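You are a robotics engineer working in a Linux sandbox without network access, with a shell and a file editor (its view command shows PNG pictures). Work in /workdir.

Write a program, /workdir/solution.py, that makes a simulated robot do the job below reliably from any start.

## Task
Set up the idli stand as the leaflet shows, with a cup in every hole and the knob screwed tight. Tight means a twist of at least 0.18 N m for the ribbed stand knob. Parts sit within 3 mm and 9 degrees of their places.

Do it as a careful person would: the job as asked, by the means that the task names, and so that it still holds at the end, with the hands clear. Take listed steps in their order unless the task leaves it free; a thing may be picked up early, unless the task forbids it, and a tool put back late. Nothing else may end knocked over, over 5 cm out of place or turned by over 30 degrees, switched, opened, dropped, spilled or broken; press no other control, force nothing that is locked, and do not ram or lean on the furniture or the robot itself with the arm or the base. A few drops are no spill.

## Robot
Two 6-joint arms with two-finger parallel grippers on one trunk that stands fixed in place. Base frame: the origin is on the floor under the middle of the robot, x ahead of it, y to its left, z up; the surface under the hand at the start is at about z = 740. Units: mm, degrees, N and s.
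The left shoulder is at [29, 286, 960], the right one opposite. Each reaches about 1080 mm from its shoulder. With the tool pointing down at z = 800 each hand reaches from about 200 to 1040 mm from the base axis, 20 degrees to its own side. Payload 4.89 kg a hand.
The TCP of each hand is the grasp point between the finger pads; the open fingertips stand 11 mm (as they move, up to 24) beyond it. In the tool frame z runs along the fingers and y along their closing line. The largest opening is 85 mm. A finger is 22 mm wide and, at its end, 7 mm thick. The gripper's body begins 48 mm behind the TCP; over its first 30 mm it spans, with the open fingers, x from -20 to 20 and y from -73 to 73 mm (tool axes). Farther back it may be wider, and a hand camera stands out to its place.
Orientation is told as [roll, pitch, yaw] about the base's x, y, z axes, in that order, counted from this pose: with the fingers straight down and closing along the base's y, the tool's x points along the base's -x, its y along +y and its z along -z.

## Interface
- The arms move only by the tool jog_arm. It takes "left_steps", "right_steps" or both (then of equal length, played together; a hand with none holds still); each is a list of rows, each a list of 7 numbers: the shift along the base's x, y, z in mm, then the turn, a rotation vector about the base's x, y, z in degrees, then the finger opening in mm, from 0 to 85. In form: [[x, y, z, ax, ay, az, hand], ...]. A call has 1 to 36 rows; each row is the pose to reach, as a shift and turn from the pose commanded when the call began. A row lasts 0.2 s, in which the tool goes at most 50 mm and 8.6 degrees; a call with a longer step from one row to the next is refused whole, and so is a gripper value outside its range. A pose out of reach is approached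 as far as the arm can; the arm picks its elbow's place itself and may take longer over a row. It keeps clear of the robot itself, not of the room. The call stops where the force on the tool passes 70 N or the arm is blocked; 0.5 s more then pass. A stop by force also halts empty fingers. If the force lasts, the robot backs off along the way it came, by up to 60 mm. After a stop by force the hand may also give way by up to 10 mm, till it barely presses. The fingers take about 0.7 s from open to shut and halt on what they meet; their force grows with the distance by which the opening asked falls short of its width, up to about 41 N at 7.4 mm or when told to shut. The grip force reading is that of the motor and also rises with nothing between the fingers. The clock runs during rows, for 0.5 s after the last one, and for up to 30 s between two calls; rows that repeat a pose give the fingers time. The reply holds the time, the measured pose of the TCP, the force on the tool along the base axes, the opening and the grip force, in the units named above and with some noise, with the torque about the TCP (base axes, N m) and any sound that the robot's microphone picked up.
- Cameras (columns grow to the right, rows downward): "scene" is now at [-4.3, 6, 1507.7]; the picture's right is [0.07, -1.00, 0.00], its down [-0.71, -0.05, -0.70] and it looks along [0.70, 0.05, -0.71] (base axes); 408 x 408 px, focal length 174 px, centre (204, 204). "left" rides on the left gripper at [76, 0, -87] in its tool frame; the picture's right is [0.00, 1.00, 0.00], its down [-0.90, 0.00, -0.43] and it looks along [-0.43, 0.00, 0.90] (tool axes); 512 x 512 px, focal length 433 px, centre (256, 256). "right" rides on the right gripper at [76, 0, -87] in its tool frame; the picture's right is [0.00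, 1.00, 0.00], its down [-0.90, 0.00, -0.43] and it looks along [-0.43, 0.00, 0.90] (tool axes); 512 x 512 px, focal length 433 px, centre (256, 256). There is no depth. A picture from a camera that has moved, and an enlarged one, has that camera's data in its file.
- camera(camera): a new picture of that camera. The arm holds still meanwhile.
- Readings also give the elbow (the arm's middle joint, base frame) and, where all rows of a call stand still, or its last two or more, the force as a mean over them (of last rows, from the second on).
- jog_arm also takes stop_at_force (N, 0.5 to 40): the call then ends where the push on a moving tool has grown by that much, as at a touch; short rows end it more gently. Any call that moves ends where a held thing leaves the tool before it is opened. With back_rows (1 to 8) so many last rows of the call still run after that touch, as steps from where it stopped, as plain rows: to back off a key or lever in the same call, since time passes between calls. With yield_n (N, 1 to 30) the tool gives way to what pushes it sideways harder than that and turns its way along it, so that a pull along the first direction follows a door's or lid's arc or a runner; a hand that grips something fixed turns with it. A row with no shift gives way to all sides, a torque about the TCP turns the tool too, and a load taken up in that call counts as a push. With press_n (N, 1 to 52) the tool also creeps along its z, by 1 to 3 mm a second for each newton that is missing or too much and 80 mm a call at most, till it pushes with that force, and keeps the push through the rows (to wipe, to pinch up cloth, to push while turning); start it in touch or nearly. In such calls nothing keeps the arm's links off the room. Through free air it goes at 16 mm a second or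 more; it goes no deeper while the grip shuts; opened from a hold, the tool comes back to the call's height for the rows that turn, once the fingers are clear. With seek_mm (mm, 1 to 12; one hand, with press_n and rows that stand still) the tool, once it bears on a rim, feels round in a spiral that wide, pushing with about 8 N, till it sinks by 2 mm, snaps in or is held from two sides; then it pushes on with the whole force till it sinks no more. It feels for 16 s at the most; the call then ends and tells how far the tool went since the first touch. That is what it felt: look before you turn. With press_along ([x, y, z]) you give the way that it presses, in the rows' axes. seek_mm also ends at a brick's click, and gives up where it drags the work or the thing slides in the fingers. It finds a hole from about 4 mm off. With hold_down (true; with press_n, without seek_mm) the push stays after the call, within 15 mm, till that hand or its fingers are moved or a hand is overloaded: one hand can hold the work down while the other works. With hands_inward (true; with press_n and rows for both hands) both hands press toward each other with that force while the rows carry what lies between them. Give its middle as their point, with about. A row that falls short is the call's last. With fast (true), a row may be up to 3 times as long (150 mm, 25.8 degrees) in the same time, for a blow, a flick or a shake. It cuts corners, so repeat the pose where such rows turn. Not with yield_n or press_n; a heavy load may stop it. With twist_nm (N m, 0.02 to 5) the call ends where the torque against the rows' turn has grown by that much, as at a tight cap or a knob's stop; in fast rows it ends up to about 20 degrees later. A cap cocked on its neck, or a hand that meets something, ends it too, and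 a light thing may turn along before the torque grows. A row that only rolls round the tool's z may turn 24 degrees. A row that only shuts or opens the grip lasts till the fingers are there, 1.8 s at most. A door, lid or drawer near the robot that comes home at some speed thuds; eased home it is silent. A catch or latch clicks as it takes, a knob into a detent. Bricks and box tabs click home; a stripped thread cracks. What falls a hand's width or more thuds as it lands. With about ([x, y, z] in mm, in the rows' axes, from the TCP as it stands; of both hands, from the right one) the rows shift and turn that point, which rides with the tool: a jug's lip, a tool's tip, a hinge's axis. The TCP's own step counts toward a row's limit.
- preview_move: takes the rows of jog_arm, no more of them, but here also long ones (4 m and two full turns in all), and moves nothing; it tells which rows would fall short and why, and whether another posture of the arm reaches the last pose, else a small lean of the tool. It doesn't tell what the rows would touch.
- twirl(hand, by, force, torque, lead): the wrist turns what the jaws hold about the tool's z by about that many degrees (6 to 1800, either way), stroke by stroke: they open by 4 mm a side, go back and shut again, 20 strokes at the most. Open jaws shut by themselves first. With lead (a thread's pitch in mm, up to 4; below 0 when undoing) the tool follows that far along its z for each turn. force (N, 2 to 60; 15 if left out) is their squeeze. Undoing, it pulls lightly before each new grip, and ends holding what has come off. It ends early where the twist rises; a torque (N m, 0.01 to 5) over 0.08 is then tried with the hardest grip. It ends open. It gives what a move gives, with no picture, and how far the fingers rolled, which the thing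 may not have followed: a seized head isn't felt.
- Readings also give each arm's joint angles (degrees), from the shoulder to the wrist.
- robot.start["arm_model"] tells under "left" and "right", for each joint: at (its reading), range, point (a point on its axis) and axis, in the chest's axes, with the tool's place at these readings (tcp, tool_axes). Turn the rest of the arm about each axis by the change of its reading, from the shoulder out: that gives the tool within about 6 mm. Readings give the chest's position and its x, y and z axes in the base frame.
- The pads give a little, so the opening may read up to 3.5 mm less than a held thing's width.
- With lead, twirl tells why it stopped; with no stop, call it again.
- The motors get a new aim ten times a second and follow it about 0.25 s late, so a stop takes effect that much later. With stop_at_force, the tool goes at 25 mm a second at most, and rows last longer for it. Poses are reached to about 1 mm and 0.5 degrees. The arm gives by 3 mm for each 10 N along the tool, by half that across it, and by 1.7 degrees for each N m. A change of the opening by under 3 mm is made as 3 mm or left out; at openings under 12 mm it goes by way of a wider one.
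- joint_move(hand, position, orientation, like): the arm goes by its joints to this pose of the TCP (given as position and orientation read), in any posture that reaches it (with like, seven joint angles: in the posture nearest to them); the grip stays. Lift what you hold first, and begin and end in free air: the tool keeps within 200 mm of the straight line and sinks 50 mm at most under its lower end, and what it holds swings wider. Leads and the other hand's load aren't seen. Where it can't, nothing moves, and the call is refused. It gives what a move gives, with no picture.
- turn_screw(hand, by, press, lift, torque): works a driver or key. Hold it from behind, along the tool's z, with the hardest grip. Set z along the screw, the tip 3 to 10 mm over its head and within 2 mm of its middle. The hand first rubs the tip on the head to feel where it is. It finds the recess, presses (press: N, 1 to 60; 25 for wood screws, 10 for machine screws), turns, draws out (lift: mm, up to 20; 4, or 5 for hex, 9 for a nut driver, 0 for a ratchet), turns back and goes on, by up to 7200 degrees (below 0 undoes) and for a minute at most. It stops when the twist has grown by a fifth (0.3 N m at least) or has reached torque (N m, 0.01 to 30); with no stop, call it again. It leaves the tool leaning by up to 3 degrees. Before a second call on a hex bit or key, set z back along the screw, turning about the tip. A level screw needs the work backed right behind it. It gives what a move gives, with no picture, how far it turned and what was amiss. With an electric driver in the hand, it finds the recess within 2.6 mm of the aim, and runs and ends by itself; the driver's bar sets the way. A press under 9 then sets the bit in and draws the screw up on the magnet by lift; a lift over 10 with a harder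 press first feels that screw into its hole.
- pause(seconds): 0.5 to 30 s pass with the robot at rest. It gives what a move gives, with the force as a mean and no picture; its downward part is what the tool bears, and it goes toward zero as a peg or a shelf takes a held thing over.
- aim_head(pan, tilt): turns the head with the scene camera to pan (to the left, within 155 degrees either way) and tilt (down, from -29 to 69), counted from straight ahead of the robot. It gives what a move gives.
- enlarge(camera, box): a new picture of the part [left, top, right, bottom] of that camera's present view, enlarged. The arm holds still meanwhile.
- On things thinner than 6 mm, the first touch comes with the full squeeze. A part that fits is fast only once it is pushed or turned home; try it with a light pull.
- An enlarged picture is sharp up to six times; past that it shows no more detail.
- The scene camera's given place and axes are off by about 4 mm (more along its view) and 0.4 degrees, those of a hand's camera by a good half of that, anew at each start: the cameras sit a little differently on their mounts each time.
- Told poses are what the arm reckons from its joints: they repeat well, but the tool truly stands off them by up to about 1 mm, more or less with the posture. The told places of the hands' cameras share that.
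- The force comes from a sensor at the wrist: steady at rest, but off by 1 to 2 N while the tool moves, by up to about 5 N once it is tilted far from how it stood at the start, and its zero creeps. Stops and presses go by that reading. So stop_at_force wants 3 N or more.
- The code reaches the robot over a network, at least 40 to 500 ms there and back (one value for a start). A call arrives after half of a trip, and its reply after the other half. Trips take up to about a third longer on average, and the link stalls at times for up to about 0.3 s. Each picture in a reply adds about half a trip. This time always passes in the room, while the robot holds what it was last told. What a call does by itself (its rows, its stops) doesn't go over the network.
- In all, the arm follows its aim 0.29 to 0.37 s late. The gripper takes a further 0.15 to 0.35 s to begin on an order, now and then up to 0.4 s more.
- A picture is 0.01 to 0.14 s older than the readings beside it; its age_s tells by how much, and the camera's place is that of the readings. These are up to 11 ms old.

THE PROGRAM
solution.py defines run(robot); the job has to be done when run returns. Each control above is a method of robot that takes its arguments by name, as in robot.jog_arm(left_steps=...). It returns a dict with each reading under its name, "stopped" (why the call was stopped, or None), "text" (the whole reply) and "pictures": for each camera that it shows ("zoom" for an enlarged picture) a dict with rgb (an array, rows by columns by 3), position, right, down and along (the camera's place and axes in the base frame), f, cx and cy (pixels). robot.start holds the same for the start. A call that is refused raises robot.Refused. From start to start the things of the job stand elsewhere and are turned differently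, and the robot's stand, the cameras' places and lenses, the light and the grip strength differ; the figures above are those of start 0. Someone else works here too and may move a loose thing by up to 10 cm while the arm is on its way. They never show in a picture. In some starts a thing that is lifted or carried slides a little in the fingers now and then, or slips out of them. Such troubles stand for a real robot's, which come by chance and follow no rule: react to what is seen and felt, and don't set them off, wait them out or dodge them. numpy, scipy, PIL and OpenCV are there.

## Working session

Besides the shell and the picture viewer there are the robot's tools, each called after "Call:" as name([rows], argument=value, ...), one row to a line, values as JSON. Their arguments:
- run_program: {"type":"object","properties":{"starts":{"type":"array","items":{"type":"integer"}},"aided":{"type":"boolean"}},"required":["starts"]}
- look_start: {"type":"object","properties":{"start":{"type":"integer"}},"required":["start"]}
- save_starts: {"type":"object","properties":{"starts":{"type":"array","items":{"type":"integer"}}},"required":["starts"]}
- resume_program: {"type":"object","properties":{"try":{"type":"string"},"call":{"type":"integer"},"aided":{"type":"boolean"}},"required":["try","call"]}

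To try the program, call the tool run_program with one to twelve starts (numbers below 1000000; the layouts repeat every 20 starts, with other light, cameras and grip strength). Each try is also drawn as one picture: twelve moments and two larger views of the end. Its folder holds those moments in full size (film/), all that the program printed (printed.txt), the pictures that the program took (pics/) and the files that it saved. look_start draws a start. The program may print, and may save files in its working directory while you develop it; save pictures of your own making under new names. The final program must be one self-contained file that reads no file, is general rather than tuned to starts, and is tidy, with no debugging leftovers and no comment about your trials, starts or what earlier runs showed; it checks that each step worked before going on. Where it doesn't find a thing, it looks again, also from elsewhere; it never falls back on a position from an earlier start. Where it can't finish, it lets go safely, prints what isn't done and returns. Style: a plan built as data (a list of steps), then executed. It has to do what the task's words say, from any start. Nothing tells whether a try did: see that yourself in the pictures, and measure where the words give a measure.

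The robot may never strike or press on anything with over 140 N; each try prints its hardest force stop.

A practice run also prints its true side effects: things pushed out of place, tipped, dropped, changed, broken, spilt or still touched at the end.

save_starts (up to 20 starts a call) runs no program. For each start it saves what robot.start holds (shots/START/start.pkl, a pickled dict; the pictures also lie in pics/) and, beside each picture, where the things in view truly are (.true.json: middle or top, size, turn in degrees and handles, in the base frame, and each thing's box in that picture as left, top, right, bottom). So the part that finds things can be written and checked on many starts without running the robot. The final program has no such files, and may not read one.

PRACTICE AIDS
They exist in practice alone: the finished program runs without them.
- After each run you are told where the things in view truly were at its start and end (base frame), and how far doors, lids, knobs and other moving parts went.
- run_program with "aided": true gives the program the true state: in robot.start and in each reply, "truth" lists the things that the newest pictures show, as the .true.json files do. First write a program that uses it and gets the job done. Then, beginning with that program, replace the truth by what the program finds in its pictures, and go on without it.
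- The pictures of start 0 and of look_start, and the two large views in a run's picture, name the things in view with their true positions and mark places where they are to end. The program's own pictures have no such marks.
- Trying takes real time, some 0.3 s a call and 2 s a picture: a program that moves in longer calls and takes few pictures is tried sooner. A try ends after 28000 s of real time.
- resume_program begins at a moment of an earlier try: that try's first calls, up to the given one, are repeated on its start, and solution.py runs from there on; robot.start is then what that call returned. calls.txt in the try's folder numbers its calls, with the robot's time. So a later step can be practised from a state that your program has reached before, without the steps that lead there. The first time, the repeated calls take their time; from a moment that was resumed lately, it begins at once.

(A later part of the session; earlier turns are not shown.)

```bash
cd /workdir; cat dev/p5_job.py
```

```text
# ---------------------------------------------------------------------------------------------- the plan

@dataclass(frozen=True)
class Grip:
    """How a kind of part is taken: the fingers' middle line meets its axis at `height`, and no fingertip gets
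    below `floor`. `spare` is the room between the open fingers and the part, `leans` are the tool's leans."""
    width: float
    height: float
    floor: float
    spare: float
    leans: tuple

    def pose(self, yaw, lean):
        """The tool's pose in the part's frame."""
        bite = (self.height - self.floor - 11 * np.sin(np.radians(abs(lean)))) / np.cos(np.radians(lean))
        return backed(Pose(self.height * UP, attitude(yaw, lean)), fingertip(self.width) - bite)


GRIPS = {
    "spacer": Grip(22.6, 20, 9, 20, (37,)),
    "plate": Grip(20.8, 19, 5.5, 20, (37,)),
    "cup": Grip(52.1, 20, 12.5, 12, (0, 15, 28, 40)),
    "knob": Grip(29.2, 25, 14, 18, (0, 20, 37)),
}


@dataclass(frozen=True)
class Step:
    """One step of the job. `seat` is where a part's underside goes: over the foot, or for a cup over the top plate.
    `covers` lists the earlier steps that a check looks at."""
    action: str
    name: str
    kind: str = ""
    seat: tuple = ()
    covers: tuple = ()


def make_plan():
    steps, level = [], FOOT_SEAT
    for tier in (1, 2, 3):
        for kind in ("spacer", "plate"):
            steps.append(Step("add", f"slide {kind} {tier} down the rod", kind, (0, 0, level)))
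            level += HEIGHT[kind]
        for number, hole in enumerate(HOLES, 1):
            steps.append(Step("add", f"set cup {number} into plate {tier}", "cup", (*hole[:2], -CUP_SINK)))
        steps.append(Step("check", f"check the cups of plate {tier}", covers=tuple(steps[-4:])))
    steps.append(Step("add", "set the knob on the rod's thread", "knob", (0, 0, HEIGHT["foot"] - KNOB_SINK)))
    steps.append(Step("screw", "screw the knob tight", seat=(0, 0, level), covers=(steps[-1],)))
    steps.append(Step("leave", "draw the hands clear"))
    return steps


# ---------------------------------------------------------------------------------------------- the job

PARKED = {"left": Pose(np.array([430.0, 560.0, 1060.0]), DOWN), "right": Pose(np.array([430.0, -480.0, 1060.0]), DOWN)}
SURVEY_AT = ((720.0, 520.0), (800.0, 130.0), (720.0, -260.0))
SWEEP_AT = tuple(product((540.0, 750.0, 960.0), (-420.0, -190.0, 40.0, 270.0, 500.0, 700.0)))
STAND_OFF = 60.0
GOOD_GAP, LEAST_GAP = 9.0, 2.5
TOUCH, PUSH = 5.0, 12.0
NUDGES = ((1.5, 0), (-1.5, 0), (0, 1.5), (0, -1.5), (3, 0), (-3, 0), (2, 2), (2, -2), (-2, -2), (-2, 2))
SNUG, TIGHT, TIGHTEN_TO = 0.15, 0.18, 0.33
TRIES = 6


@dataclass
class Grasp:
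    score: float
    arm: Arm
    part: Part
    tool: Pose


class Job:
    def __init__(self, robot, plan):
        self.robot = robot
        self.arms = {hand: Arm(robot, hand) for hand in SIDE}
        self.wanted = Counter(step.kind for step in plan if step.kind)
        self.stand = Stand.upright("foot", (*SURVEY_AT[1], TABLE))
        self.leaflet, self.loose = None, []
        self.free_spots, self.false_finds, self.scene_errors = [], [], []
        self.surveyed = False

    # ------------------------------------------------------------------ moving about

    def things(self, *but):
        return [thing for thing in (self.stand, self.leaflet, *self.loose) if thing not in but]

    def room(self, arm, *but):
        return Room(arm.hand, self.things(*but))

    def park(self, arm):
        if np.linalg.norm(arm.pose.pos - PARKED[arm.hand].pos) > 10:
            route = self.room(arm).route(arm.pose, PARKED[arm.hand], arm.width, arm.held) if self.leaflet else []
            arm.move(*route, PARKED[arm.hand])

    def travel(self, arm, goal):
        """Takes a hand to a pose by a clear way, feeling its way down near the stand."""
        for other in self.arms.values():
            if other is not arm:
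                self.park(other)
        corners = self.room(arm).route(arm.pose, goal, arm.width if arm.held else arm.opening, arm.held)
        if apart(goal.pos, self.stand.pos) > 230:
            arm.move(*corners, goal)
            return
        arm.move(*corners)
        if arm.feel(goal, PUSH):
            arm.move(corners[-1])
            raise Trouble(f"the {arm.hand} hand met something on its way")

    def viewpoint(self, arm, point, distance, lean, turns):
        """A free pose from which the hand's camera faces a point; `turns` are tried in their order."""
        room = self.room(arm)
        for farther, angle in product((0, 50), turns):
            rot = attitude(heading(arm.hand, point) + angle, lean)
            pose = Pose(point - rot @ arm.camera.world((distance + farther) * UP), rot)
            if room.clearance(pose, arm.opening) > 15:
                return pose
        return None

    def view_of(self, arm, point, radius, distance, lean, turns):
        pose = self.viewpoint(arm, point, distance, lean, turns)
        if pose is None:
            raise Trouble(f"the {arm.hand} camera has no free place to look from")
        self.travel(arm, pose)
        return arm.look(point, radius)

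    # ------------------------------------------------------------------ finding things

    def missing(self):
        return self.wanted - Counter(part.kind for part in (*self.stand.load, *self.loose))

    def scene_views(self):
        self.robot.aim_head(pan=8, tilt=45)
        camera = camera_pose(self.robot.camera(camera="scene")["pictures"]["scene"])
        mount = np.concatenate([self.scene_error() @ camera.rot, np.zeros(3)])
        return [View(enlarge(self.robot, "scene", camera, np.array([*spot, TABLE + 30]), 350), mount) for spot in SURVEY_AT]

    def scene_error(self):
        return np.mean(self.scene_errors or [np.zeros(3)], 0)

    def survey(self):
        """Finds the leaflet, the stand and the loose parts from the head, and from the hands where that fails."""
        for arm in self.arms.values():
            arm.grip(85.0)
            self.park(arm)
        views = self.scene_views()
        leaflet = max(map(find_leaflet, views), key=lambda guess: guess.score)
        stand = find_stand(views, self.stand)
        if not (is_seen(leaflet) and is_seen(stand)):
            raise Trouble("the stand or the leaflet behind it does not show")
        self.leaflet, self.stand, self.loose = leaflet, stand, []
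        found = detect([view.behind(leaflet, stand) for view in views], [stand])
        self.take_in(part for part in found
                     if not any(p.kind == part.kind and apart(p.pos, part.pos) < 8 for p in self.false_finds))
        for arm in self.arms.values():
            if not arm.mount.any():
                self.calibrate(arm)
        self.overview()
        self.surveyed = True

    def take_in(self, parts):
        for part in parts:
            if self.missing()[part.kind]:
                self.loose.append(part)

    def calibrate(self, arm):
        """Learns how the hand's camera sits, and by how much the head's camera is off."""
        stations = ((0, (-80, -60, -40)), (0, (0,)), (0, (80, 60, 40)), (30, (0, 30, -30)))
        for part in sorted(self.loose, key=lambda p: (SHADE[p.kind] == "dark", apart(p.pos, SHOULDER[arm.hand]))):
            if part.tilt < 1 and all(self.viewpoint(arm, part.middle, 250, *station) for station in stations):
                views = [self.view_of(arm, part.middle, RADIUS[part.kind] + 40, 250, *station) for station in stations]
                arm.mount, found = calibrate(views, part)
                before = self.scene_error()
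                self.scene_errors.append(before + found.pos - part.pos)
                shift = self.scene_error() - before
                self.stand, self.leaflet, *self.loose = [thing.shifted(shift) for thing in self.things()]
                return
        raise Trouble(f"the {arm.hand} camera has nothing to look at")

    def sweep(self):
        """Looks over the table with the hands' cameras while parts are missing, first where their like stand."""
        spots = [np.array([*spot, TABLE]) for spot in SWEEP_AT]
        while spots and self.missing():
            shade = SHADE[next(iter(self.missing()))]
            alike = [part.pos for part in (*self.loose, *self.free_spots) if SHADE[part.kind] == shade] or [self.stand.pos]
            spot = spots.pop(int(np.argmin([apart(spot, np.median(alike, 0)) for spot in spots])))
            for arm in sorted(self.arms.values(), key=lambda a: apart(spot, SHOULDER[a.hand])):
                station = (330, 15, (0, -30, 30, -60, 60))
                if self.viewpoint(arm, spot, *station):
                    view = self.view_of(arm, spot, 300, *station).behind(*self.things())
                    self.take_in(detect([view], [self.stand, *self.loose]))
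                    break

    # ------------------------------------------------------------------ measuring the stand

    def fit_stand(self, view):
        """The stand as a close picture shows it."""
        known = self.stand.shifted((TABLE - self.stand.pos[2]) * UP)
        spin = 3 * any(part.kind == "plate" for part in known.load)
        fits = []
        for span in (6, 40):
            guess = search([view], known, (span, span, 0), coarsest=3.0)
            if spin:
                guess = search([view], best_turn([view], guess, range(-12, 13, 3), 2.0), (3, 3, 0))
            fits.append(refine([view], guess, (2, 2, 1, 0, 0, spin)))
        stand = fits[fits[1].score > fits[0].score + 0.05]
        if not is_seen(stand):
            raise Trouble("the stand is not where it was")
        return stand

    def stack_top(self):
        return max([FOOT_SEAT] + [part.pos[2] + HEIGHT[part.kind] for part in self.stand.load])

    def overview(self):
        """Measures the stand from above, and gives that picture."""
        arm = self.arms["left"]
        arm.grip(85.0)
        view = self.view_of(arm, self.stand.world(self.stack_top() * UP), 110, 300, 15, (0, -20, 20, -40, 40))
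        self.stand = self.fit_stand(view)
        return view

    def sight_rod(self, arm):
        """Measures the rod from three sides: where it stands and, if enough of it shows, how it is turned."""
        arm.grip(85.0)
        stand = self.stand.shifted((TABLE - self.stand.pos[2]) * UP)
        point = stand.world((ROD_SHOULDER - 8) * UP)
        views = [self.view_of(arm, point, 42, 210, 37, turns) for turns in ((-45, -35, -25), (0, -10), (45, 35, 25, 15))]
        if self.stack_top() < ROD_SHOULDER - 20:
            yaw, clarity = rod_turn(views, stand, self.stack_top() + 12)
            if clarity < 0.35:
                raise Trouble("the turn of the rod does not show")
            turned = replace(stand, rot=turn("z", yaw))
            stand = replace(turned, load=tuple(turned.relative(part) for part in stand.members()[1:]))
        views = [view.behind(stand) for view in views]
        rod = replace(stand, load=tuple(part for part in stand.load[-1:] if part.kind == "spacer"))
        rod = refine(views, search(views, rod, (4, 4, 0)), (2, 2, 2, 0, 0, 0))
        if not is_seen(rod):
            raise Trouble("the rod does not show")
        self.stand = stand.shifted((rod.pos - stand.pos) * [1, 1, 0])

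    def seat_of(self, step):
        """The step's part on its seat, in the stand's frame."""
        seat = Part.upright(step.kind, step.seat)
        return [part for part in self.stand.load if part.kind == "plate"][-1].carry(seat) if step.kind == "cup" else seat

    def besides(self, seat):
        """The stand's load without what is noted at this seat."""
        return tuple(part for part in self.stand.load
                     if part.kind != seat.kind or np.linalg.norm(part.pos - seat.pos) > 15)

    def confirm(self, view, seat):
        """Notes whether the picture shows a part on this seat, and tells it."""
        self.stand = replace(self.stand, load=self.besides(seat))
        view, due, spin = view.behind(self.stand), self.stand.carry(seat), 3 * (seat.kind == "plate")
        guess = best_turn([view], due, range(-9, 10, 3), 2.0) if spin else due
        found = refine([view], search_in_sight(view, guess, 4, 4), (1, 1, 1, 2, 2, spin))
        seated = is_seen(found) and np.linalg.norm(found.middle - due.middle) < 3.5 and found.tilt < 7
        if seated:
            self.stand = replace(self.stand, load=(*self.stand.load, seat.spun(wrap(found.yaw - due.yaw) * bool(spin))))
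        return seated

    # ------------------------------------------------------------------ choosing a grasp

    def on_rod(self, seat):
        return apart(seat.pos, self.stand.pos) < 5

    def rise(self, seat):
        """How far over its seat a part is held before it is lowered."""
        return TABLE + HEIGHT["foot"] + 12 - seat.pos[2] if self.on_rod(seat) else 40.0

    def rate(self, arm, room, poses, opening):
        """How well the arm can take these poses: the gap that it leaves, less a little for a wrist rolled far."""
        gap = np.inf
        for pose in poses:
            gap = min(gap, room.clearance(pose, opening))
            if gap < LEAST_GAP:
                return -np.inf
        roll = wrap(bearing(-poses[0].rot[:, 0]) - heading(arm.hand, poses[0].pos))
        return min(gap, GOOD_GAP) - abs(roll) / 90

    def seating(self, arm, room, held, seat):
        """The rating of the best way to seat a held part, and the seat turned as that way has it."""
        tool, rise, grip = held.inverse(), self.rise(seat), GRIPS[held.kind]
        options = []
        for spin in range(0, 360, 90 if held.kind == "plate" else 10):
            pose = seat.spun(spin).carry(tool)
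            poses = (pose, pose.shifted(rise * UP), backed(pose, STAND_OFF / 2), backed(pose, STAND_OFF))
            options.append((self.rate(arm, room, poses, grip.width + grip.spare), seat.spun(spin)))
        return max(options, key=lambda option: option[0])

    def grasp(self, arm, part, seat):
        """The best grasp by which this arm can take a part and also seat it, if there is one."""
        grip, room, seatings, options = GRIPS[part.kind], self.room(arm, part), {}, []
        for lean, yaw in product(grip.leans, range(0, 360, 10)):
            tool = grip.pose(yaw, lean)
            key = lean, yaw % 90 * (part.kind == "plate")
            if key not in seatings:
                seatings[key] = self.seating(arm, room, tool.relative(Part.upright(part.kind, (0, 0, 0))), seat)[0]
            if seatings[key] > -np.inf:
                pose = part.carry(tool)
                poses = (pose, backed(pose, STAND_OFF / 2), backed(pose, STAND_OFF), pose.shifted(40 * UP))
                score = self.rate(arm, room, poses, grip.width + grip.spare) + seatings[key] - lean / 40
                options.append(Grasp(score, arm, part, pose))
        return max((option for option in options if option.score > -np.inf), key=lambda o: o.score, default=None)

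    def candidates(self, kind):
        """The arms and parts to try: the right arm for cups, taking first those that the left one could not reach."""
        parts = sorted((part for part in self.loose if part.kind == kind), key=lambda p: apart(p.pos, SHOULDER["left"]))
        by_left = [(self.arms["left"], part) for part in parts]
        by_right = [(self.arms["right"], part) for part in reversed(parts)]
        return by_right + by_left if kind == "cup" else by_left + by_right

    def choose(self, kind, seat):
        """The first good grasp that takes a part of this kind to the seat, else the best one."""
        best = None
        for arm, part in self.candidates(kind):
            grasp = self.grasp(arm, part, seat)
            if grasp and (best is None or grasp.score > best.score):
                best = grasp
            if best and best.score > 2 * GOOD_GAP - 5:
                break
        return best

    def spots_for(self, part):
        """Places that parts were taken from and that have room for this one, nearest to the stand first."""
        spots = [Part.upright(part.kind, spot.pos, part.yaw) for spot in self.free_spots
                 if RADIUS[spot.kind] >= RADIUS[part.kind] - 5]
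        free = [spot for spot in spots if all(apart(spot.pos, other.pos) > RADIUS[part.kind] + RADIUS[other.kind] + 8
                                              for other in (self.stand, *self.loose))]
        return sorted(free, key=lambda spot: apart(spot.pos, self.stand.pos))

    # ------------------------------------------------------------------ handling parts

    def take(self, grasp, seat):
        """Looks at the part from close by, takes it and lifts it."""
        arm, part, grip = grasp.arm, grasp.part, GRIPS[grasp.part.kind]
        arm.grip(grip.width + grip.spare)
        for _ in range(3):
            self.travel(arm, backed(grasp.tool, STAND_OFF))
            view = arm.look(part.middle, RADIUS[part.kind] + 28).behind(*self.things(part))
            kinds = [kind for kind in SHADE if kind == part.kind or SHADE[kind] == SHADE[part.kind] == "dark"]
            found = max((locate(view, replace(part, kind=kind), 20) for kind in kinds), key=lambda p: p.score)
            if not is_seen(found) or found.kind != part.kind:
                self.false_finds.append(part)
                raise Trouble(f"the {part.kind} is not where it was seen")
            self.loose[self.loose.index(part)] = found
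            part, aim, grasp = found, grasp.tool, self.regrasp(grasp, found, seat)
            if np.linalg.norm(grasp.tool.pos - aim.pos) < 8 and np.linalg.norm(rotvec(grasp.tool.rot @ aim.rot.T)) < 12:
                break
        else:
            raise Trouble(f"the {part.kind} does not keep its place")
        arm.move(backed(grasp.tool, 35))
        if arm.feel(grasp.tool, TOUCH) and np.linalg.norm(arm.pose.pos - grasp.tool.pos) > 2.5:
            arm.move(backed(arm.pose, STAND_OFF))
            raise Trouble(f"the fingers met something beside the {part.kind}")
        arm.grip(0.0)
        if abs(arm.width - grip.width) > 2.5:
            self.let_go(arm, grip.width + grip.spare)
            raise Trouble(f"the fingers did not close on the {part.kind}")
        held = arm.pose.relative(part)
        arm.held = held.shifted([0, -held.world(grip.height * UP)[1], 0])
        self.loose.remove(part)
        if part.tilt < 1:
            self.free_spots.append(part)
        arm.move(arm.pose.shifted(40 * UP))

    def regrasp(self, grasp, found, seat):
        """The grasp carried over to where the part was found, or a new one if that no longer fits."""
        grip = GRIPS[found.kind]
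        tool = found.carry(grasp.part.relative(grasp.tool))
        if self.rate(grasp.arm, self.room(grasp.arm, found), [tool], grip.width + grip.spare) > -np.inf:
            return replace(grasp, part=found, tool=tool)
        grasp = self.grasp(grasp.arm, found, seat)
        if grasp is None:
            raise Trouble(f"the {found.kind} cannot be taken where it is")
        return grasp

    def let_go(self, arm, opening):
        arm.held = None
        arm.grip(opening)
        arm.move(backed(arm.pose, STAND_OFF))

    def lower(self, arm, seat):
        """Lowers the held part till it rests. It gives way where it rubs, and tries beside where it catches."""
        goal = seat.carry(arm.held.inverse())
        hover = goal.shifted((arm.pose.pos[2] - goal.pos[2]) * UP)
        ahead = turn("z", bearing(-goal.rot[:, 0]))
        entered = max(TABLE + ROD_SHOULDER - 10 - seat.pos[2], 4.0) if self.on_rod(seat) else 4.0
        for nudge in ((0, 0), *NUDGES):
            arm.move(hover.shifted(ahead @ [*nudge, 0]))
            if self.sink(arm, goal.pos[2], entered, arm.nudge()):
                return
            arm.move(arm.pose.shifted((hover.pos[2] - arm.pose.pos[2]) * UP))
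        raise Trouble(f"the {seat.kind} does not find its seat")

    def sink(self, arm, level, entered, free):
        """Takes the tool down till its part rests near `level`; `entered` is the height from which the rod guides it.
        Tells whether the part got in."""
        resting_within = 8.0 if entered > 8 else 3.5
        for attempt in range(12):
            height = arm.pose.pos[2] - level
            target, stride = next(leg for leg in ((entered, 2.0), (6.0, 5.0), (-15.0, 1.5), (-30.0, 1.5)) if leg[0] < height - 1.5)
            touched = arm.feel(arm.pose.shifted((target - height) * UP), PUSH if target > 0 else TOUCH, stride)
            height = arm.pose.pos[2] - level
            if touched and height < resting_within:
                return True
            if height < -12:
                raise Trouble(f"the {arm.held.kind} meets no seat")
            if not arm.give_way(free) and touched and height > entered:
                return False
        return height < entered

    def bring(self, arm, seat):
        """Carries the held part over its seat and measures how it is held. Gives the seat, turned as it will be."""
        for _ in range(3):
            score, seat = self.seating(arm, self.room(arm), arm.held, seat)
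            if score == -np.inf:
                break
            self.travel(arm, seat.shifted(self.rise(seat) * UP).carry(arm.held.inverse()))
            if not arm.measure_held(self.stand):
                raise Trouble(f"the {seat.kind} does not show in the {arm.hand} hand")
            if self.rate(arm, self.room(arm), [seat.carry(arm.held.inverse())], arm.width) > -np.inf:
                return seat
        raise Trouble(f"the {seat.kind} cannot be seated as it is held")

    def aim(self, arm, seat):
        """The seat on the stand as the camera sees it past the held part. The rod's distance shows poorly there."""
        local = self.stand.relative(seat)
        view = arm.look(seat.pos, 300).behind(arm.pose.carry(arm.held))
        stand = self.fit_stand(view)
        if apart(stand.pos, self.stand.pos) > 8:
            raise Trouble("the stand has been moved")
        if self.on_rod(seat):
            across = unit(np.cross(UP, seat.pos - view.eye))
            stand = self.stand.shifted(across * ((stand.pos - self.stand.pos) @ across))
        self.stand = stand
        return stand.carry(local)

    def put_down(self, arm, spot):
        score, spot = self.seating(arm, self.room(arm), arm.held, spot)
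        self.travel(arm, spot.shifted(self.rise(spot) * UP).carry(arm.held.inverse()))
        arm.measure_held()
        goal = spot.carry(arm.held.inverse())
        arm.move(goal.shifted(25 * UP))
        arm.feel(goal.shifted(-15 * UP), TOUCH, 2.0)
        self.loose.append(spot)
        self.let_go(arm, GRIPS[spot.kind].width + GRIPS[spot.kind].spare)

    def stage(self, kind, seat):
        """Moves a part to a free spot from which a hand can take it to the seat."""
        for arm, part in self.candidates(kind):
            for spot in self.spots_for(part):
                grasp = self.grasp(arm, part, spot)
                if grasp and any(self.grasp(other, spot, seat) for other in self.arms.values()):
                    self.take(grasp, spot)
                    self.put_down(arm, spot)
                    return
        raise Trouble(f"no {kind} can be brought to its seat" if self.candidates(kind) else f"no {kind} is found")

    # ------------------------------------------------------------------ the steps

    def add(self, step):
        """Puts a part on the stand, unless it is there: one that slipped from the fingers may have fallen into place."""
        local, grip = self.seat_of(step), GRIPS[step.kind]
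        if len(self.besides(local)) < len(self.stand.load):
            return
        if self.missing()[step.kind]:
            if self.confirm(self.overview(), local):
                return
            self.sweep()
        if self.choose(step.kind, self.stand.carry(local)) is None:
            self.stage(step.kind, self.stand.carry(local))
        if step.kind != "cup":
            self.sight_rod(self.arms["left"])
        seat = self.stand.carry(self.seat_of(step))
        grasp = self.choose(step.kind, seat)
        if grasp is None:
            raise Trouble(f"no {step.kind} can be brought to its seat")
        arm = grasp.arm
        self.take(grasp, seat)
        seat = self.aim(arm, self.bring(arm, seat))
        self.lower(arm, seat)
        self.let_go(arm, grip.width + grip.spare)
        local, view = self.stand.relative(seat), arm.look(seat.middle, 90)
        if not self.confirm(view, local) and not self.confirm(self.overview(), local):
            raise Trouble(f"the {step.kind} does not sit in its place")

    def check(self, step):
        for earlier in step.covers:
            self.add(earlier)
        view = self.overview()
        if not all([self.confirm(view, self.seat_of(earlier)) for earlier in step.covers]):
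            raise Trouble("a cup does not sit in its hole")

    def screw(self, step):
        """Runs the knob down its thread, then tightens it while pressing the stand onto the table."""
        arm, grip = self.arms["left"], GRIPS["knob"]
        self.add(*step.covers)
        arm.grip(grip.width + grip.spare)
        knob = self.stand.carry(self.stand.load[-1])
        tool = Pose(knob.pos, np.eye(3)).carry(grip.pose(heading(arm.hand, knob.pos), 0))
        self.travel(arm, tool)
        for _ in range(5):
            reply = arm.read(self.robot.twirl(hand=arm.hand, by=1440, lead=PITCH, torque=SNUG))
            if "twist at the wrist rose" in reply["text"]:
                break
        else:
            raise Trouble("the knob does not come home")
        arm.move(tool.shifted((arm.pose.pos[2] - tool.pos[2]) * UP))
        arm.grip(0.0)
        arm.follow([arm.pose] * 3, press_n=20.0)
        slack = arm.moment[2]
        arm.follow(blend(arm.hand, arm.pose, arm.pose.spun(28), swing=1.0), press_n=20.0, twist_nm=TIGHTEN_TO)
        twist = arm.moment[2] - slack
        self.let_go(arm, 60.0)
        home = Part.upright("knob", step.seat)
        view = self.view_of(arm, self.stand.carry(home).middle, 90, 220, 37, (0, -20, 20))
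        self.stand = self.fit_stand(view)
        if not self.confirm(view, home):
            raise Trouble("the knob does not sit on the top plate")
        if twist < TIGHT:
            raise Trouble("the knob is not tight")

    def leave(self, step=None):
        for arm in self.arms.values():
            self.park(arm)

    def free_hands(self):
        """Sets down whatever a hand still holds."""
        for arm in self.arms.values():
            if arm.held:
                spots = self.spots_for(arm.pose.carry(arm.held))
                spot = next((s for s in spots if self.seating(arm, self.room(arm), arm.held, s)[0] > -np.inf), None)
                if spot is None:
                    raise Trouble(f"there is no place to put the {arm.held.kind} down")
                self.put_down(arm, spot)

    def perform(self, step):
        """Does one step; after trouble it frees the hands, looks afresh and tries again."""
        for _ in range(TRIES):
            try:
                self.free_hands()
                if not self.surveyed:
                    self.survey()
                getattr(self, step.action)(step)
                return True
            except (Trouble, self.robot.Refused) as trouble:
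                print(f"{step.name}: {trouble}")
                self.surveyed = False
        return False


def run(robot):
    plan = make_plan()
    job = Job(robot, plan)
    for index, step in enumerate(plan):
        if not job.perform(step):
            print("Not done: " + "; ".join(step.name for step in plan[index:]))
            return
    print("The idli stand is set up.")
```

```bash
cd /workdir; cat dev/debug.py dev/lib.py dev/show.py dev/build.sh; nproc; free -g
```

```text
# ======== development harness (not part of the final program) ========
import time as _time, traceback as _tb
np.set_printoptions(precision=1, suppress=True, linewidth=200)
_LOG = open("log.txt", "w"); _S = {"truth": [], "n": 0, "t": 0, "pic": 0}
def log(*a): print(f"[{_S['n']} t{_S['t']:.0f}]", *a, file=_LOG, flush=True)
class _Spy:
    def __init__(s, r): s._r = r; s.start = r.start; s.Refused = r.Refused
    def __getattr__(s, name):
        f = getattr(s._r, name)
        def call(**kw):
            r = f(**kw); _S["n"] += 1; _S["t"] = r.get("time_s", _S["t"])
            if "truth" in r and r["pictures"]: _S["truth"] = r["truth"]["things"] if isinstance(r["truth"], dict) else r["truth"]
            h = kw.get("hand") or ("left" if "left_steps" in kw else "right")
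            for l in r["text"].split("\n"):
                if name in ("jog_arm", "twirl") and not l.startswith(("left_", "right_", "time", "chest", "head", "right joints", "left joints", "truth")) and l.strip() and "mean" not in l:
                    log("   >", l.replace("the force on the tool changed by as much as was asked; the commanded pose now lies on the row's line, as far along as the tool got", "touch")[:200], r[h + "_position"], "F", r[h + "_force"], "M", r[h + "_moment"], "w", r[h + "_width"])
            if "mean" in r["text"] and not _S.get("said"): _S["said"] = 1; log(list(r), r["text"][:1500])
            return r
        return call
def _true(p):
    T = [t for t in _S["truth"] if p.kind in t["name"]]
    if not T: return ""
    t = min(T, key=lambda t: np.linalg.norm(np.array(t["centre"]) - p.middle))
    if np.linalg.norm(np.array(t["centre"]) - p.middle) > 30: return ""
    return f"err {p.middle - t['centre']} tilt {t['tilt']}" + (f" dyaw {wrap(p.yaw - t['yaw'], 90):.1f}" if p.kind in ("plate", "foot") else "")
def _d(p): return f"{p.kind} {p.pos} y{p.yaw:.1f} tilt{p.tilt:.1f} s{p.score:.2f} {_true(p)}"
def _wrap(owner, name, after=None, before=None):
    f = owner[name] if isinstance(owner, dict) else getattr(owner, name)
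    def g(*a, **k):
        b = before(*a, **k) if before else None
        r = f(*a, **k)
        if after: after(r, b, *a, **k)
        return r
    if isinstance(owner, dict): owner[name] = g
    else: setattr(owner, name, g)
_wrap(globals(), "locate", lambda r, b, v, p, s: (_S.update(fit=r), _overlay("loc_" + p.kind), log("  locate", _d(r), "moved", r.pos - p.pos)))
_wrap(globals(), "rod_turn", lambda r, b, v, st, l: log("  rod", np.round(r, 2), _true(replace(st, rot=turn("z", r[0])))))
_wrap(globals(), "calibrate", lambda r, b, *a: log("  mount", r[0][:3], np.degrees(r[0][3:]) * 10, _d(r[1])))
_wrap(globals(), "find_stand", lambda r, b, *a: log("  find_stand", _d(r)))
_wrap(globals(), "detect", lambda r, b, *a: log("  detect", " ".join(f"{p.kind[0]}({p.pos[0]:.0f},{p.pos[1]:.0f}){p.score:.2f}" for p in r)))
_refine = refine
def refine(views, part, doubt, frame=np.eye(3)):
    _S["fit"] = r = _refine(views, part, doubt, frame); _S["from"] = part; _S["views"] = views
    return r
def _overlay(tag):
  for i, v in enumerate(_S["views"]):
    p, name = _S["fit"], f"o{_S['n']:03d}_{tag}{i or ''}"
    im = cv2.resize(v.rgb[:, :, ::-1].astype(np.uint8), None, fx=1.5, fy=1.5, interpolation=cv2.INTER_CUBIC)
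    for u in v.project(v.edges(p)[0]): cv2.circle(im, tuple(int(round(x)) for x in ((u + .5) * 1.5 - .5)), 1, (0, 0, 255), -1)
    cv2.imwrite(name + ".jpg", im, [1, 75])
    v = copy(v); v.rgb = cv2.imencode(".jpg", v.rgb.astype(np.uint8), [1, 95])[1]; v.smooth = None; v.tones = {}
    import pickle
    def plain(o): return (type(o).__name__, {k: ([plain(x) for x in w] if k in ("screens", "load") else w) for k, w in vars(o).items()})
    pickle.dump((plain(v), plain(p)), open(name + ".pkl", "wb"))
def _logged(owner, name, text):
    f = getattr(owner, name)
    def g(self, *a, **k):
        old = copy(self)
        _S["ret"] = None
        try:
            r = f(self, *a, **k); _S["ret"] = r
            if isinstance(r, Part): _S["fit"] = r
            return r
        finally:
            log("  " + name, text(old, self, *a, **k))
            if name != "lower": _overlay(name[:6])
    setattr(owner, name, g)
_logged(Job, "fit_stand", lambda o, s, *a: f"{_d(_S['ret'] or _S['fit'])} moved {(_S['ret'] or _S['fit']).pos[:2] - o.stand.pos[:2]}")
_logged(Job, "sight_rod", lambda o, s, *a: f"{_d(_S['fit'])} moved {s.stand.pos[:2] - o.stand.pos[:2]}")
_logged(Job, "confirm", lambda o, s, v, p, *a: f"{_S['ret']} {_d(_S['fit'])} off {_S['fit'].middle - s.stand.carry(p).middle}")
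_logged(Arm, "measure_held", lambda o, s, *v: f"{_d(_S['fit'])} slid {turn('z', -bearing(-s.pose.rot[:,0])) @ (_S['fit'].middle - s.pose.carry(o.held).middle)} spun {wrap(_S['fit'].yaw - s.pose.carry(o.held).yaw):.1f} w{s.width}")
_logged(Job, "lower", lambda o, s, arm, seat: f"over seat {arm.pose.carry(arm.held).pos - seat.pos}" if arm.held else "lost")
_wrap(Arm, "nudge", lambda r, b, s, shift=np.zeros(3): log("    nudge", shift, "F", r, "at", s.pose.pos))
_wrap(Job, "take", before=lambda s, g, seat: log(" take", g.arm.hand, g.part.kind, g.part.pos, f"score {g.score:.1f} lean {180 - g.tool.tilt:.0f} yaw {bearing(-g.tool.rot[:, 0]):.0f}"))
_wrap(Job, "perform", before=lambda s, step: log("STEP", step.name, f"cpu {_time.process_time():.0f}"))
_init = Trouble.__init__
def _t(self, *a): _init(self, *a); log("TROUBLE", *a)
Trouble.__init__ = _t
_run = run
def run(robot):
    t = _time.time()
    try: _run(_Spy(robot))
    except Exception: log(_tb.format_exc()); raise
    log("END real", round(_time.time() - t), "cpu", round(_time.process_time()))
import glob,json,pickle,sys,os,time
for _f in sorted(glob.glob('/workdir/dev/p[0-9]_*.py')): exec(compile(open(_f).read(),_f,'exec'))
from geo import load
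np.set_printoptions(precision=2,suppress=True,linewidth=170)
CAMERA_AT=np.array([76.,0,-87]); CAMERA_AXES=np.column_stack([[0,1,0],[-.902,0,-.431],[-.431,0,.902]])
def handview(p,m=np.zeros(6),w=85,extra=()):
    A=np.column_stack([p['right'],p['down'],p['along']]); R=A@CAMERA_AXES.T
    return View(p,m,[Fingers(p['position']-R@CAMERA_AT,R,w),*extra])
def draw(v,parts,k=1,txt=True):
    im=cv2.resize(v.rgb[:,:,::-1].astype(np.uint8),None,fx=k,fy=k,interpolation=cv2.INTER_CUBIC)
    for p in parts:
        for u in v.project(v.edges(p)[0]): cv2.circle(im,tuple(int(round(x)) for x in ((u+.5)*k-.5)),1 if k>1 else 0,(0,0,255),-1)
        if txt: cv2.putText(im,f'{p.kind[:2]}{p.score:.2f}',tuple(int(x*k) for x in v.project(p.pos)),0,.4,(0,255,255),1)
    return im
def grid(ims,cols,out='/workdir/view/a.jpg',size=None):
    if size: ims=[cv2.resize(i,(size,size),interpolation=cv2.INTER_AREA) for i in ims]
    ims=list(ims)
    while len(ims)%cols: ims.append(ims[0]*0)
    cv2.imwrite(out,np.vstack([np.hstack(ims[i:i+cols]) for i in range(0,len(ims),cols)]),[1,88])
def _obj(t):
    name,d=t; o=globals()[name].__new__(globals()[name])
    for k,w in d.items(): setattr(o,k,([_obj(x) for x in w] if k=='screens' else tuple(_obj(x) for x in w) if k=='load' else w))
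    return o
def unpk(f):
    v,p=(_obj(t) for t in pickle.load(open(f,'rb')))
    if v.rgb.ndim<3: v.rgb=cv2.imdecode(v.rgb,1)
    v.rgb=v.rgb.astype(np.float32); v.smooth=cv2.GaussianBlur(v.rgb,(0,0),0.7); return v,p
import re
def cases(pat,what,tag):
    """(file, view, fit, true middle or None, line) for log lines of a kind"""
    for run in sorted(glob.glob('/workdir/runs/'+pat)):
        L={}
        for l in open(run+'/log.txt'):
            m=re.match(r'\[(\d+) t\d+\]\s+'+what,l)
            if m: L[int(m[1])]=l
        for n,l in L.items():
            f=f'{run}/o{n:03d}_{tag}.pkl'
            if not os.path.exists(f): continue
            v,p=unpk(f); m=re.search(r'err \[([^\]]*)\]',l)
            yield f[14:-4],v,p,(p.middle-np.array(m[1].split(),float) if m else None),l
import sys; sys.path.insert(0,'/workdir/dev')
exec(open('/workdir/dev/lib.py').read())
ims=[]
for f in sys.argv[3:]:
    v,p=unpk(f'/workdir/runs/{f}.pkl'); im=draw(v,[p],2,False); cv2.putText(im,f+f' {p.score:.2f}',(5,30),0,1,(0,255,255),2); ims.append(im)
grid(ims,int(sys.argv[1]),size=int(sys.argv[2]))
#!/bin/bash
cd /workdir
if [ "$1" = final ]; then cat dev/p[0-9]_*.py > solution.py; else cat dev/p[0-9]_*.py dev/debug.py > solution.py; fi
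python3 -m py_compile solution.py && wc -l solution.py; rm -rf __pycache__
2
               total        used        free      shared  buff/cache   available
Mem:               3           0           3           0           0           3
Swap:              0           0           0
```

```bash
cd /workdir; ls runs | tail -20; sed -n 1,140p runs/013_start2/log.txt | cut -c1-220
```

```text
005_start0
006_start0
007_start0
008_start0
009_start11
009_start15
009_start16
009_start2
009_start5
009_start8
010_start0
010_start6
011_start0
012_start0
012_start15
012_start6
013_start0
013_start15
013_start2
013_start6
[0 t0] STEP slide spacer 1 down the rod cpu 1
[1 t1] ['stopped', 'text', 'time_s', 'left_position', 'left_orientation', 'left_force', 'left_mean force', 'left_moment', 'left_width', 'left_grip_force', 'left_joint angles', 'left_elbow', 'right_position', 'right_orien
left_position: [551.7, 379.4, 984.4]
left_orientation: [-0.1, 0.0, 0.0]
left_force: [0.0, 0.1, -0.1]
left_mean force: [0.03, 0.05, -0.04]
left_moment: [-0.03, 0.0, 0.0]
left_width: 85.2
left_grip_force: 0.1
left_joint angles: [-11.1, 2.2, 0.0, 111.6, 113.8, 90.0, -11.1]
left_elbow: [77.1, 416.1, 1385.0]
right_position: [580.9, -157.1, 1013.3]
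right_orientation: [0.0, 0.1, 0.1]
right_force: [0.0, 0.2, 0.1]
right_mean force: [0.08, 0.1, -0.02]
right_moment: [-0.04, 0.01, 0.01]
right_width: 85.2
right_grip_force: 0.0
right_joint angles: [13.5, 12.9, 0.0, 94.8, 107.5, 89.9, 13.4]
right_elbow: [150.1, -391.0, 1373.9]
left joints allow a turn about the tool's z of: [160.0, -180.0]
chest position: [0.1, -0.0, 960.0]
chest axes: [[1.0, 0.0, 0.0], [0.0, 1.0, 0.0], [0.0, 0.0, 1.0]]
head pan, tilt: [18.2, 49.9]
[9 t9]   find_stand foot [696.1 220.8 740. ] y0.0 tilt0.0 s0.55 err [-0.9 -2.2  0.5] tilt 0 dyaw -7.0
[9 t9]   detect p(622,399)0.66 p(813,390)0.64 p(622,582)0.63 c(605,-115)0.67 c(782,-189)0.67 c(594,56)0.66 c(600,-30)0.64 c(679,61)0.63 c(611,-200)0.62 c(696,-195)0.62 c(691,-110)0.62 c(721,-32)0.61 c(759,77)0.60 c(776,-
[20 t42]   locate plate [622.6 399.4 738.1] y0.2 tilt0.0 s0.67 err [ 1.6 -1.6 -5.9] tilt 0 dyaw 0.2 moved [ 0.2  0.4 -5.9]
[20 t42]   locate plate [621.5 401.4 737.6] y0.2 tilt0.0 s0.68 err [ 0.5  0.4 -6.4] tilt 0 dyaw 0.2 moved [-0.9  2.4 -6.4]
[20 t42]   locate plate [619.4 400.8 737.8] y0.1 tilt0.0 s0.67 err [-1.6 -0.2 -6.2] tilt 0 dyaw 0.1 moved [-3.   1.8 -6.2]
[20 t42]   locate plate [624.  401.9 738.8] y0.3 tilt0.0 s0.65 err [ 3.   0.9 -5.2] tilt 0 dyaw 0.3 moved [ 1.7  2.9 -5.2]
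[20 t42]   mount [-1.2  1.4 -5.8] [-0.6 -0.5  0. ] plate [620.8 399.8 744. ] y-0.2 tilt0.0 s0.66 err [-0.2 -1.2  0. ] tilt 0 dyaw -0.2
[29 t70]   locate cup [ 608.9 -198.2  745.2] y0.0 tilt0.0 s0.66 err [-1.1  2.8  1.2] tilt 0 moved [-0.4  1.4  1.2]
[29 t70]   locate cup [ 606.9 -202.1  745.1] y0.0 tilt0.0 s0.66 err [-3.1 -1.1  1.1] tilt 0 moved [-2.4 -2.4  1.1]
[29 t70]   locate cup [ 610.6 -204.8  745.6] y0.0 tilt0.0 s0.72 err [ 0.6 -3.8  1.6] tilt 0 moved [ 1.3 -5.1  1.6]
[29 t70]   locate cup [ 607.5 -201.9  742.4] y0.0 tilt0.0 s0.71 err [-2.5 -0.9 -1.6] tilt 0 moved [-1.8 -2.2 -1.6]
[29 t70]   mount [0.3 2.3 2.3] [-1.1  0.1 -0. ] cup [ 610.5 -201.3  744. ] y0.0 tilt0.0 s0.62 err [ 0.5 -0.3  0. ] tilt 0
[34 t87]   fit_stand foot [694.6 222.2 740.9] y0.0 tilt0.0 s0.46 err [-2.4 -0.8  1.4] tilt 0 dyaw -7.0 moved [-0.6  1.4]
[44 t102]   rod [7.  1.2] err [-2.4 -0.8  0.5] tilt 0 dyaw 0.0
[44 t102]   sight_rod foot [696.8 221.4 740.4] y7.0 tilt0.0 s0.54 err [-0.2 -1.6  0.9] tilt 0 dyaw 0.0 moved [ 2.2 -0.8]
[44 t102]  take left spacer [785.  614.4 744. ] score 17.0 lean 37 yaw 30
[47 t110]   locate spacer [784.3 614.6 744.6] y0.0 tilt0.0 s0.54 err [-1.7 -2.4  0.6] tilt 0 moved [-0.8  0.2  0.6]
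[47 t110]   locate knob [794.  619.4 736.7] y0.0 tilt0.0 s0.15  moved [ 8.9  5.  -7.3]
[54 t122]   measure_held spacer [698.2 219.8 915.2] y-32.7 tilt2.6 s0.53 err [-1.3 -2.3  0.2] tilt 0 slid [ 1.6 -1.7  0.1] spun -0.0 w22.8
[55 t122]   fit_stand foot [693.2 221.  740.2] y7.0 tilt0.0 s0.44 err [-3.8 -2.   0.7] tilt 0 dyaw 0.0 moved [-3.6 -0.4]
[57 t126]     nudge [0. 0. 0.] F [ 1.5 -0.4  0.2] at [682.9 223.5 949.6]
[59 t132]     nudge [0. 0. 0.] F [ 1.3 -0.4  0.8] at [683.4 223.6 906. ]
[61 t139]     nudge [0. 0. 0.] F [ 1.3 -0.4  0.2] at [683.  223.4 791.5]
[62 t141]    > stopped in row 7 (left hand): touch [683.0, 223.3, 786.6] F [1.2, -0.3, 0.5] M [0.05, 0.21, -0.02] w 22.8
[62 t141]   lower over seat [-0.6 -0.3  0.9]
[65 t144]   confirm True spacer [696.3 221.4 751.8] y-33.0 tilt0.2 s0.54 err [-0.6 -1.5 -0.2] tilt 0 off [-0.4  0.6 -0.2]
[65 t144] STEP slide plate 1 down the rod cpu 16
[75 t160]   rod [7.  1.2] err [-0.2 -2.1  0.5] tilt 0 dyaw 0.0
[75 t160]   sight_rod foot [696.7 221.5 740.4] y7.0 tilt0.0 s0.57 err [-0.3 -1.5  0.9] tilt 0 dyaw 0.0 moved [-0.   0.6]
[75 t160]  take left plate [621.4 399.  744. ] score 16.8 lean 37 yaw 10
[79 t171]   locate plate [619.8 399.3 744.3] y0.2 tilt0.0 s0.64 err [-1.2 -1.7  0.3] tilt 0 dyaw 0.2 moved [-1.6  0.3  0.3]
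[86 t184]   measure_held plate [696.8 220.2 915.7] y6.8 tilt0.2 s0.46 err [-1.2 -1.7  0.7] tilt 0 dyaw -0.2 slid [ 0.2 -1.6  0.6] spun -0.0 w21.6
[87 t184]   fit_stand foot [694.1 220.4 740. ] y7.0 tilt0.0 s0.58 err [-2.9 -2.6  0.5] tilt 0 dyaw 0.0 moved [-2.6 -1.1]
[89 t189]     nudge [0. 0. 0.] F [ 1.2 -0.7 -0.9] at [688.4 218.8 946.2]
[91 t196]     nudge [0. 0. 0.] F [-2.4 -1.8  0.1] at [688.3 219.8 903.9]
[92 t197]     nudge [-0.7 -0.2  0. ] F [ 0.4 -1.  -1.2] at [687.8 219.8 903. ]
[94 t203]     nudge [0. 0. 0.] F [ 0.9 -0.9 -1.1] at [687.6 220.  813. ]
[95 t206]    > stopped in row 8 (left hand): touch [687.7, 220.0, 807.7] F [1.3, -0.7, 0.5] M [0.06, 0.14, 0.07] w 21.6
[95 t206]   lower over seat [-0.2 -0.1  1. ]
[98 t209]   confirm True plate [695.8 221.  775.9] y8.0 tilt0.1 s0.53 err [-1.1 -2.  -0.1] tilt 0 dyaw 0.0 off [-0.9 -0.3 -0.1]
[98 t209] STEP set cup 1 into plate 1 cpu 22
[98 t209]  take left cup [593.   55.7 744. ] score 14.6 lean 0 yaw -20
[102 t222]   locate cup [591.8  55.3 746.4] y0.0 tilt0.0 s0.64 err [-1.2 -0.7  2.4] tilt 0 moved [-1.2 -0.4  2.4]
[110 t245]   measure_held cup [726.2 258.4 808.7] y67.7 tilt0.3 s0.34 err [-0.7 -1.6  2.7] tilt 0 slid [ 0.4 -1.6 -0.2] spun -0.0 w52.1
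[111 t245]   fit_stand foot [696.9 220.7 740.7] y6.9 tilt0.0 s0.46 err [-0.1 -2.3  1.2] tilt 0 dyaw -0.1 moved [ 0.1 -0.6]
[113 t249]     nudge [0. 0. 0.] F [ 0.4 -0.3  0. ] at [724.3 260.  841.3]
[115 t255]     nudge [0. 0. 0.] F [-0.1 -0.2  0.1] at [724.3 259.5 806.5]
[116 t257]    > stopped in row 6 (left hand): touch [724.7, 259.2, 802.3] F [0.0, 0.1, 0.3] M [0.01, 0.01, 0.01] w 52.1
[116 t257]   lower over seat [1.  0.4 0.1]
[119 t260]   confirm True cup [725.3 258.  771.2] y68.0 tilt0.1 s0.35 err [-0.7 -2.   2.2] tilt 0 off [-0.2 -0.6  1.5]
[119 t260] STEP set cup 2 into plate 1 cpu 30
[119 t260]  take right cup [ 850.5 -118.6  744. ] score 14.7 lean 28 yaw 10
[123 t275]   locate cup [ 851.5 -119.4  740.9] y0.0 tilt0.0 s0.32 err [-1.5 -0.4 -1.1] tilt 6 moved [ 1.  -0.8 -3.1]
[130 t290]   measure_held cup [662.2 250.3 808.2] y8.1 tilt1.1 s0.34 err [ 1.4  0.4 -1.8] tilt 6 slid [ 3.3  0.6 -1.2] spun -0.0 w51.6
[131 t290]   fit_stand foot [699.4 221.5 739.1] y6.8 tilt0.0 s0.51 err [ 2.4 -1.5 -0.4] tilt 0 dyaw -0.2 moved [2.5 0.8]
[133 t294]     nudge [0. 0. 0.] F [ 0.  -0.2  0.3] at [650.2 246.  844.7]
[135 t300]     nudge [0. 0. 0.] F [ 0.  -0.1  0.4] at [650.6 245.9 808.8]
[136 t302]    > stopped in row 8 (right hand): touch [650.2, 246.2, 803.9] F [0.2, -0.4, 0.9] M [0.04, -0.01, 0.04] w 51.6
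[136 t302]   lower over seat [-0.2  0.1 -0.4]
[139 t305]   confirm False cup [664.6 251.5 765.7] y7.8 tilt0.6 s0.37 err [ 4.5  1.5 -3.3] tilt 1 off [ 3.   1.3 -2.3]
[144 t322]   fit_stand foot [696.  221.6 740.3] y7.0 tilt0.0 s0.48 err [-1.  -1.4  0.8] tilt 0 dyaw -0.0 moved [-3.4  0.1]
[144 t322]   confirm False cup [661.6 249.5 765.1] y8.0 tilt1.7 s0.46 err [ 1.7 -0.2 -3.9] tilt 1 off [ 3.7 -0.3 -4.2]
[144 t322] TROUBLE the cup does not sit in its place
[152 t332]   find_stand foot [696.  220.7 740. ] y7.1 tilt0.0 s0.45 err [-1.  -2.3  0.5] tilt 0 dyaw 0.1
[152 t332]   detect p(812,390)0.64 p(621,582)0.63 c(781,-189)0.68 c(604,-115)0.67 c(599,-30)0.65 c(678,61)0.63 c(610,-200)0.63 c(758,76)0.62 c(690,-110)0.62 c(695,-195)0.61 c(720,-32)0.61 c(775,-104)0.58 s(920,508)0.52 k
[156 t352]   fit_stand foot [696.2 221.3 740.4] y7.0 tilt0.0 s0.47 err [-0.8 -1.7  0.9] tilt 0 dyaw 0.0 moved [0.2 0.5]
[160 t357]   fit_stand foot [696.5 221.5 740.4] y7.0 tilt0.0 s0.48 err [-0.5 -1.5  0.9] tilt 0 dyaw -0.0 moved [0.3 0.2]
[160 t357]   confirm False cup [662.2 249.3 765.2] y8.0 tilt1.5 s0.47 err [ 2.3 -0.4 -3.8] tilt 1 off [ 3.8 -0.4 -4.2]
[163 t362]   detect 
[165 t368]   detect 
[168 t380]   detect 
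[170 t385]   detect 
[174 t403]   detect 
[177 t409]   detect 
[180 t421]   detect 
[183 t431]   detect 
[186 t442]   detect 
[190 t457]   detect 
[193 t467]   detect 
[195 t474]   detect 
[198 t483]   detect 
[200 t488]   detect 
[202 t495]   detect 
[204 t500]   detect 
[206 t505]   detect 
[208 t512]   detect 
[208 t512]  take right cup [ 781. -189.  744.] score 14.7 lean 28 yaw 10
[212 t526]   locate cup [ 782.4 -190.3  743.9] y0.0 tilt0.0 s0.71  moved [ 1.5 -1.4 -0.1]
[219 t541]   measure_held cup [661.8 250.4 808.7] y8.2 tilt0.5 s0.56  slid [ 3.2 -1.  -0.4] spun 0.0 w51.6
[220 t541]   fit_stand foot [699.  221.9 739.8] y7.0 tilt0.0 s0.36 err [ 2.  -1.1  0.3] tilt 0 dyaw -0.0 moved [2.5 0.4]
[222 t545]     nudge [0. 0. 0.] F [ 0.4 -0.2  0.2] at [650.4 247.5 844.7]
[223 t550]    > stopped in row 19 (right hand): touch [651.5, 248.8, 820.0] F [1.7, -0.2, 2.2] M [0.03, 0.02, 0.04] w 51.6
[224 t551]     nudge [0. 0. 0.] F [1.9 0.8 2. ] at [650.8 247.7 820.8]
[225 t552]     nudge [0.6 0.4 0. ] F [ 2.7 -0.3  2.6] at [650.9 248.7 820.4]
[226 t554]     nudge [ 0.7 -0.   0. ] F [ 0.3 -0.1  0.7] at [651.8 248.9 820.2]
[227 t556]    > stopped in row 6 (right hand): touch [652.3, 249.1, 819.7] F [0.7, -0.2, 2.6] M [0.08, 0.01, 0.05] w 51.6
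[228 t557]     nudge [0. 0. 0.] F [ 0.8 -0.5  2.5] at [652.3 249.1 819.8]
[231 t561]     nudge [0. 0. 0.] F [ 0.1 -0.1  0.3] at [651.8 248.3 844.6]
[232 t566]    > stopped in row 19 (right hand): touch [652.3, 248.7, 819.5] F [0.6, -0.5, 2.3] M [0.06, 0.06, 0.04] w 51.6
[233 t567]     nudge [0. 0. 0.] F [ 0.9 -0.8  2.1] at [652.3 248.7 819.6]
[236 t571]     nudge [0. 0. 0.] F [ 0.1 -0.2 -0.1] at [649.2 247.6 843.9]
[237 t575]    > stopped in row 18 (right hand): touch [650.6, 248.5, 820.0] F [3.0, -0.4, 3.0] M [0.04, -0.01, 0.06] w 51.6
[238 t576]     nudge [0. 0. 0.] F [ 3.3 -0.1  3.1] at [650.1 247.9 820.4]
[239 t578]     nudge [0.7 0.  0. ] F [1.8 0.1 3. ] at [650.3 248.  820.3]
[240 t579]     nudge [0.7 0.1 0. ] F [ 1.7 -0.2  3.4] at [650.4 248.  820.2]
[241 t581]     nudge [0.7 0.  0. ] F [0.1 0.  3.4] at [651.1 248.2 819.9]
[242 t583]    > stopped in row 6 (right hand): touch [651.6, 248.0, 819.6] F [1.0, 0.9, 2.7] M [0.08, 0.03, 0.06] w 51.1
[243 t584]     nudge [0. 0. 0.] F [1.  0.4 3.5] at [651.8 248.1 819.8]
[246 t588]     nudge [0. 0. 0.] F [ 0.4 -0.7 -0.1] at [650.2 248.7 844.3]
[247 t592]    > stopped in row 18 (right hand): touch [650.9, 249.5, 819.7] F [1.2, -0.4, 3.0] M [0.03, 0.08, 0.01] w 51.1
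[248 t594]     nudge [0. 0. 0.] F [ 2.5 -0.7  3.3] at [650.5 249.3 819.7]
[249 t595]     nudge [0.7 0.  0. ] F [1.4 0.  3.6] at [650.6 249.3 819.7]
[250 t596]     nudge [0.6 0.4 0. ] F [1.3 0.  3.7] at [650.6 249.4 819.7]
[251 t599]    > stopped in row 6 (right hand): touch [651.1, 249.7, 819.5] F [1.1, -0.8, 2.8] M [0.02, 0.03, 0.0] w 51.1
[252 t600]     nudge [0. 0. 0.] F [ 1.  -0.7  3. ] at [651.1 249.7 819.6]
[255 t604]     nudge [0. 0. 0.] F [0.3 0.5 0.5] at [651.2 246.8 844.4]
```

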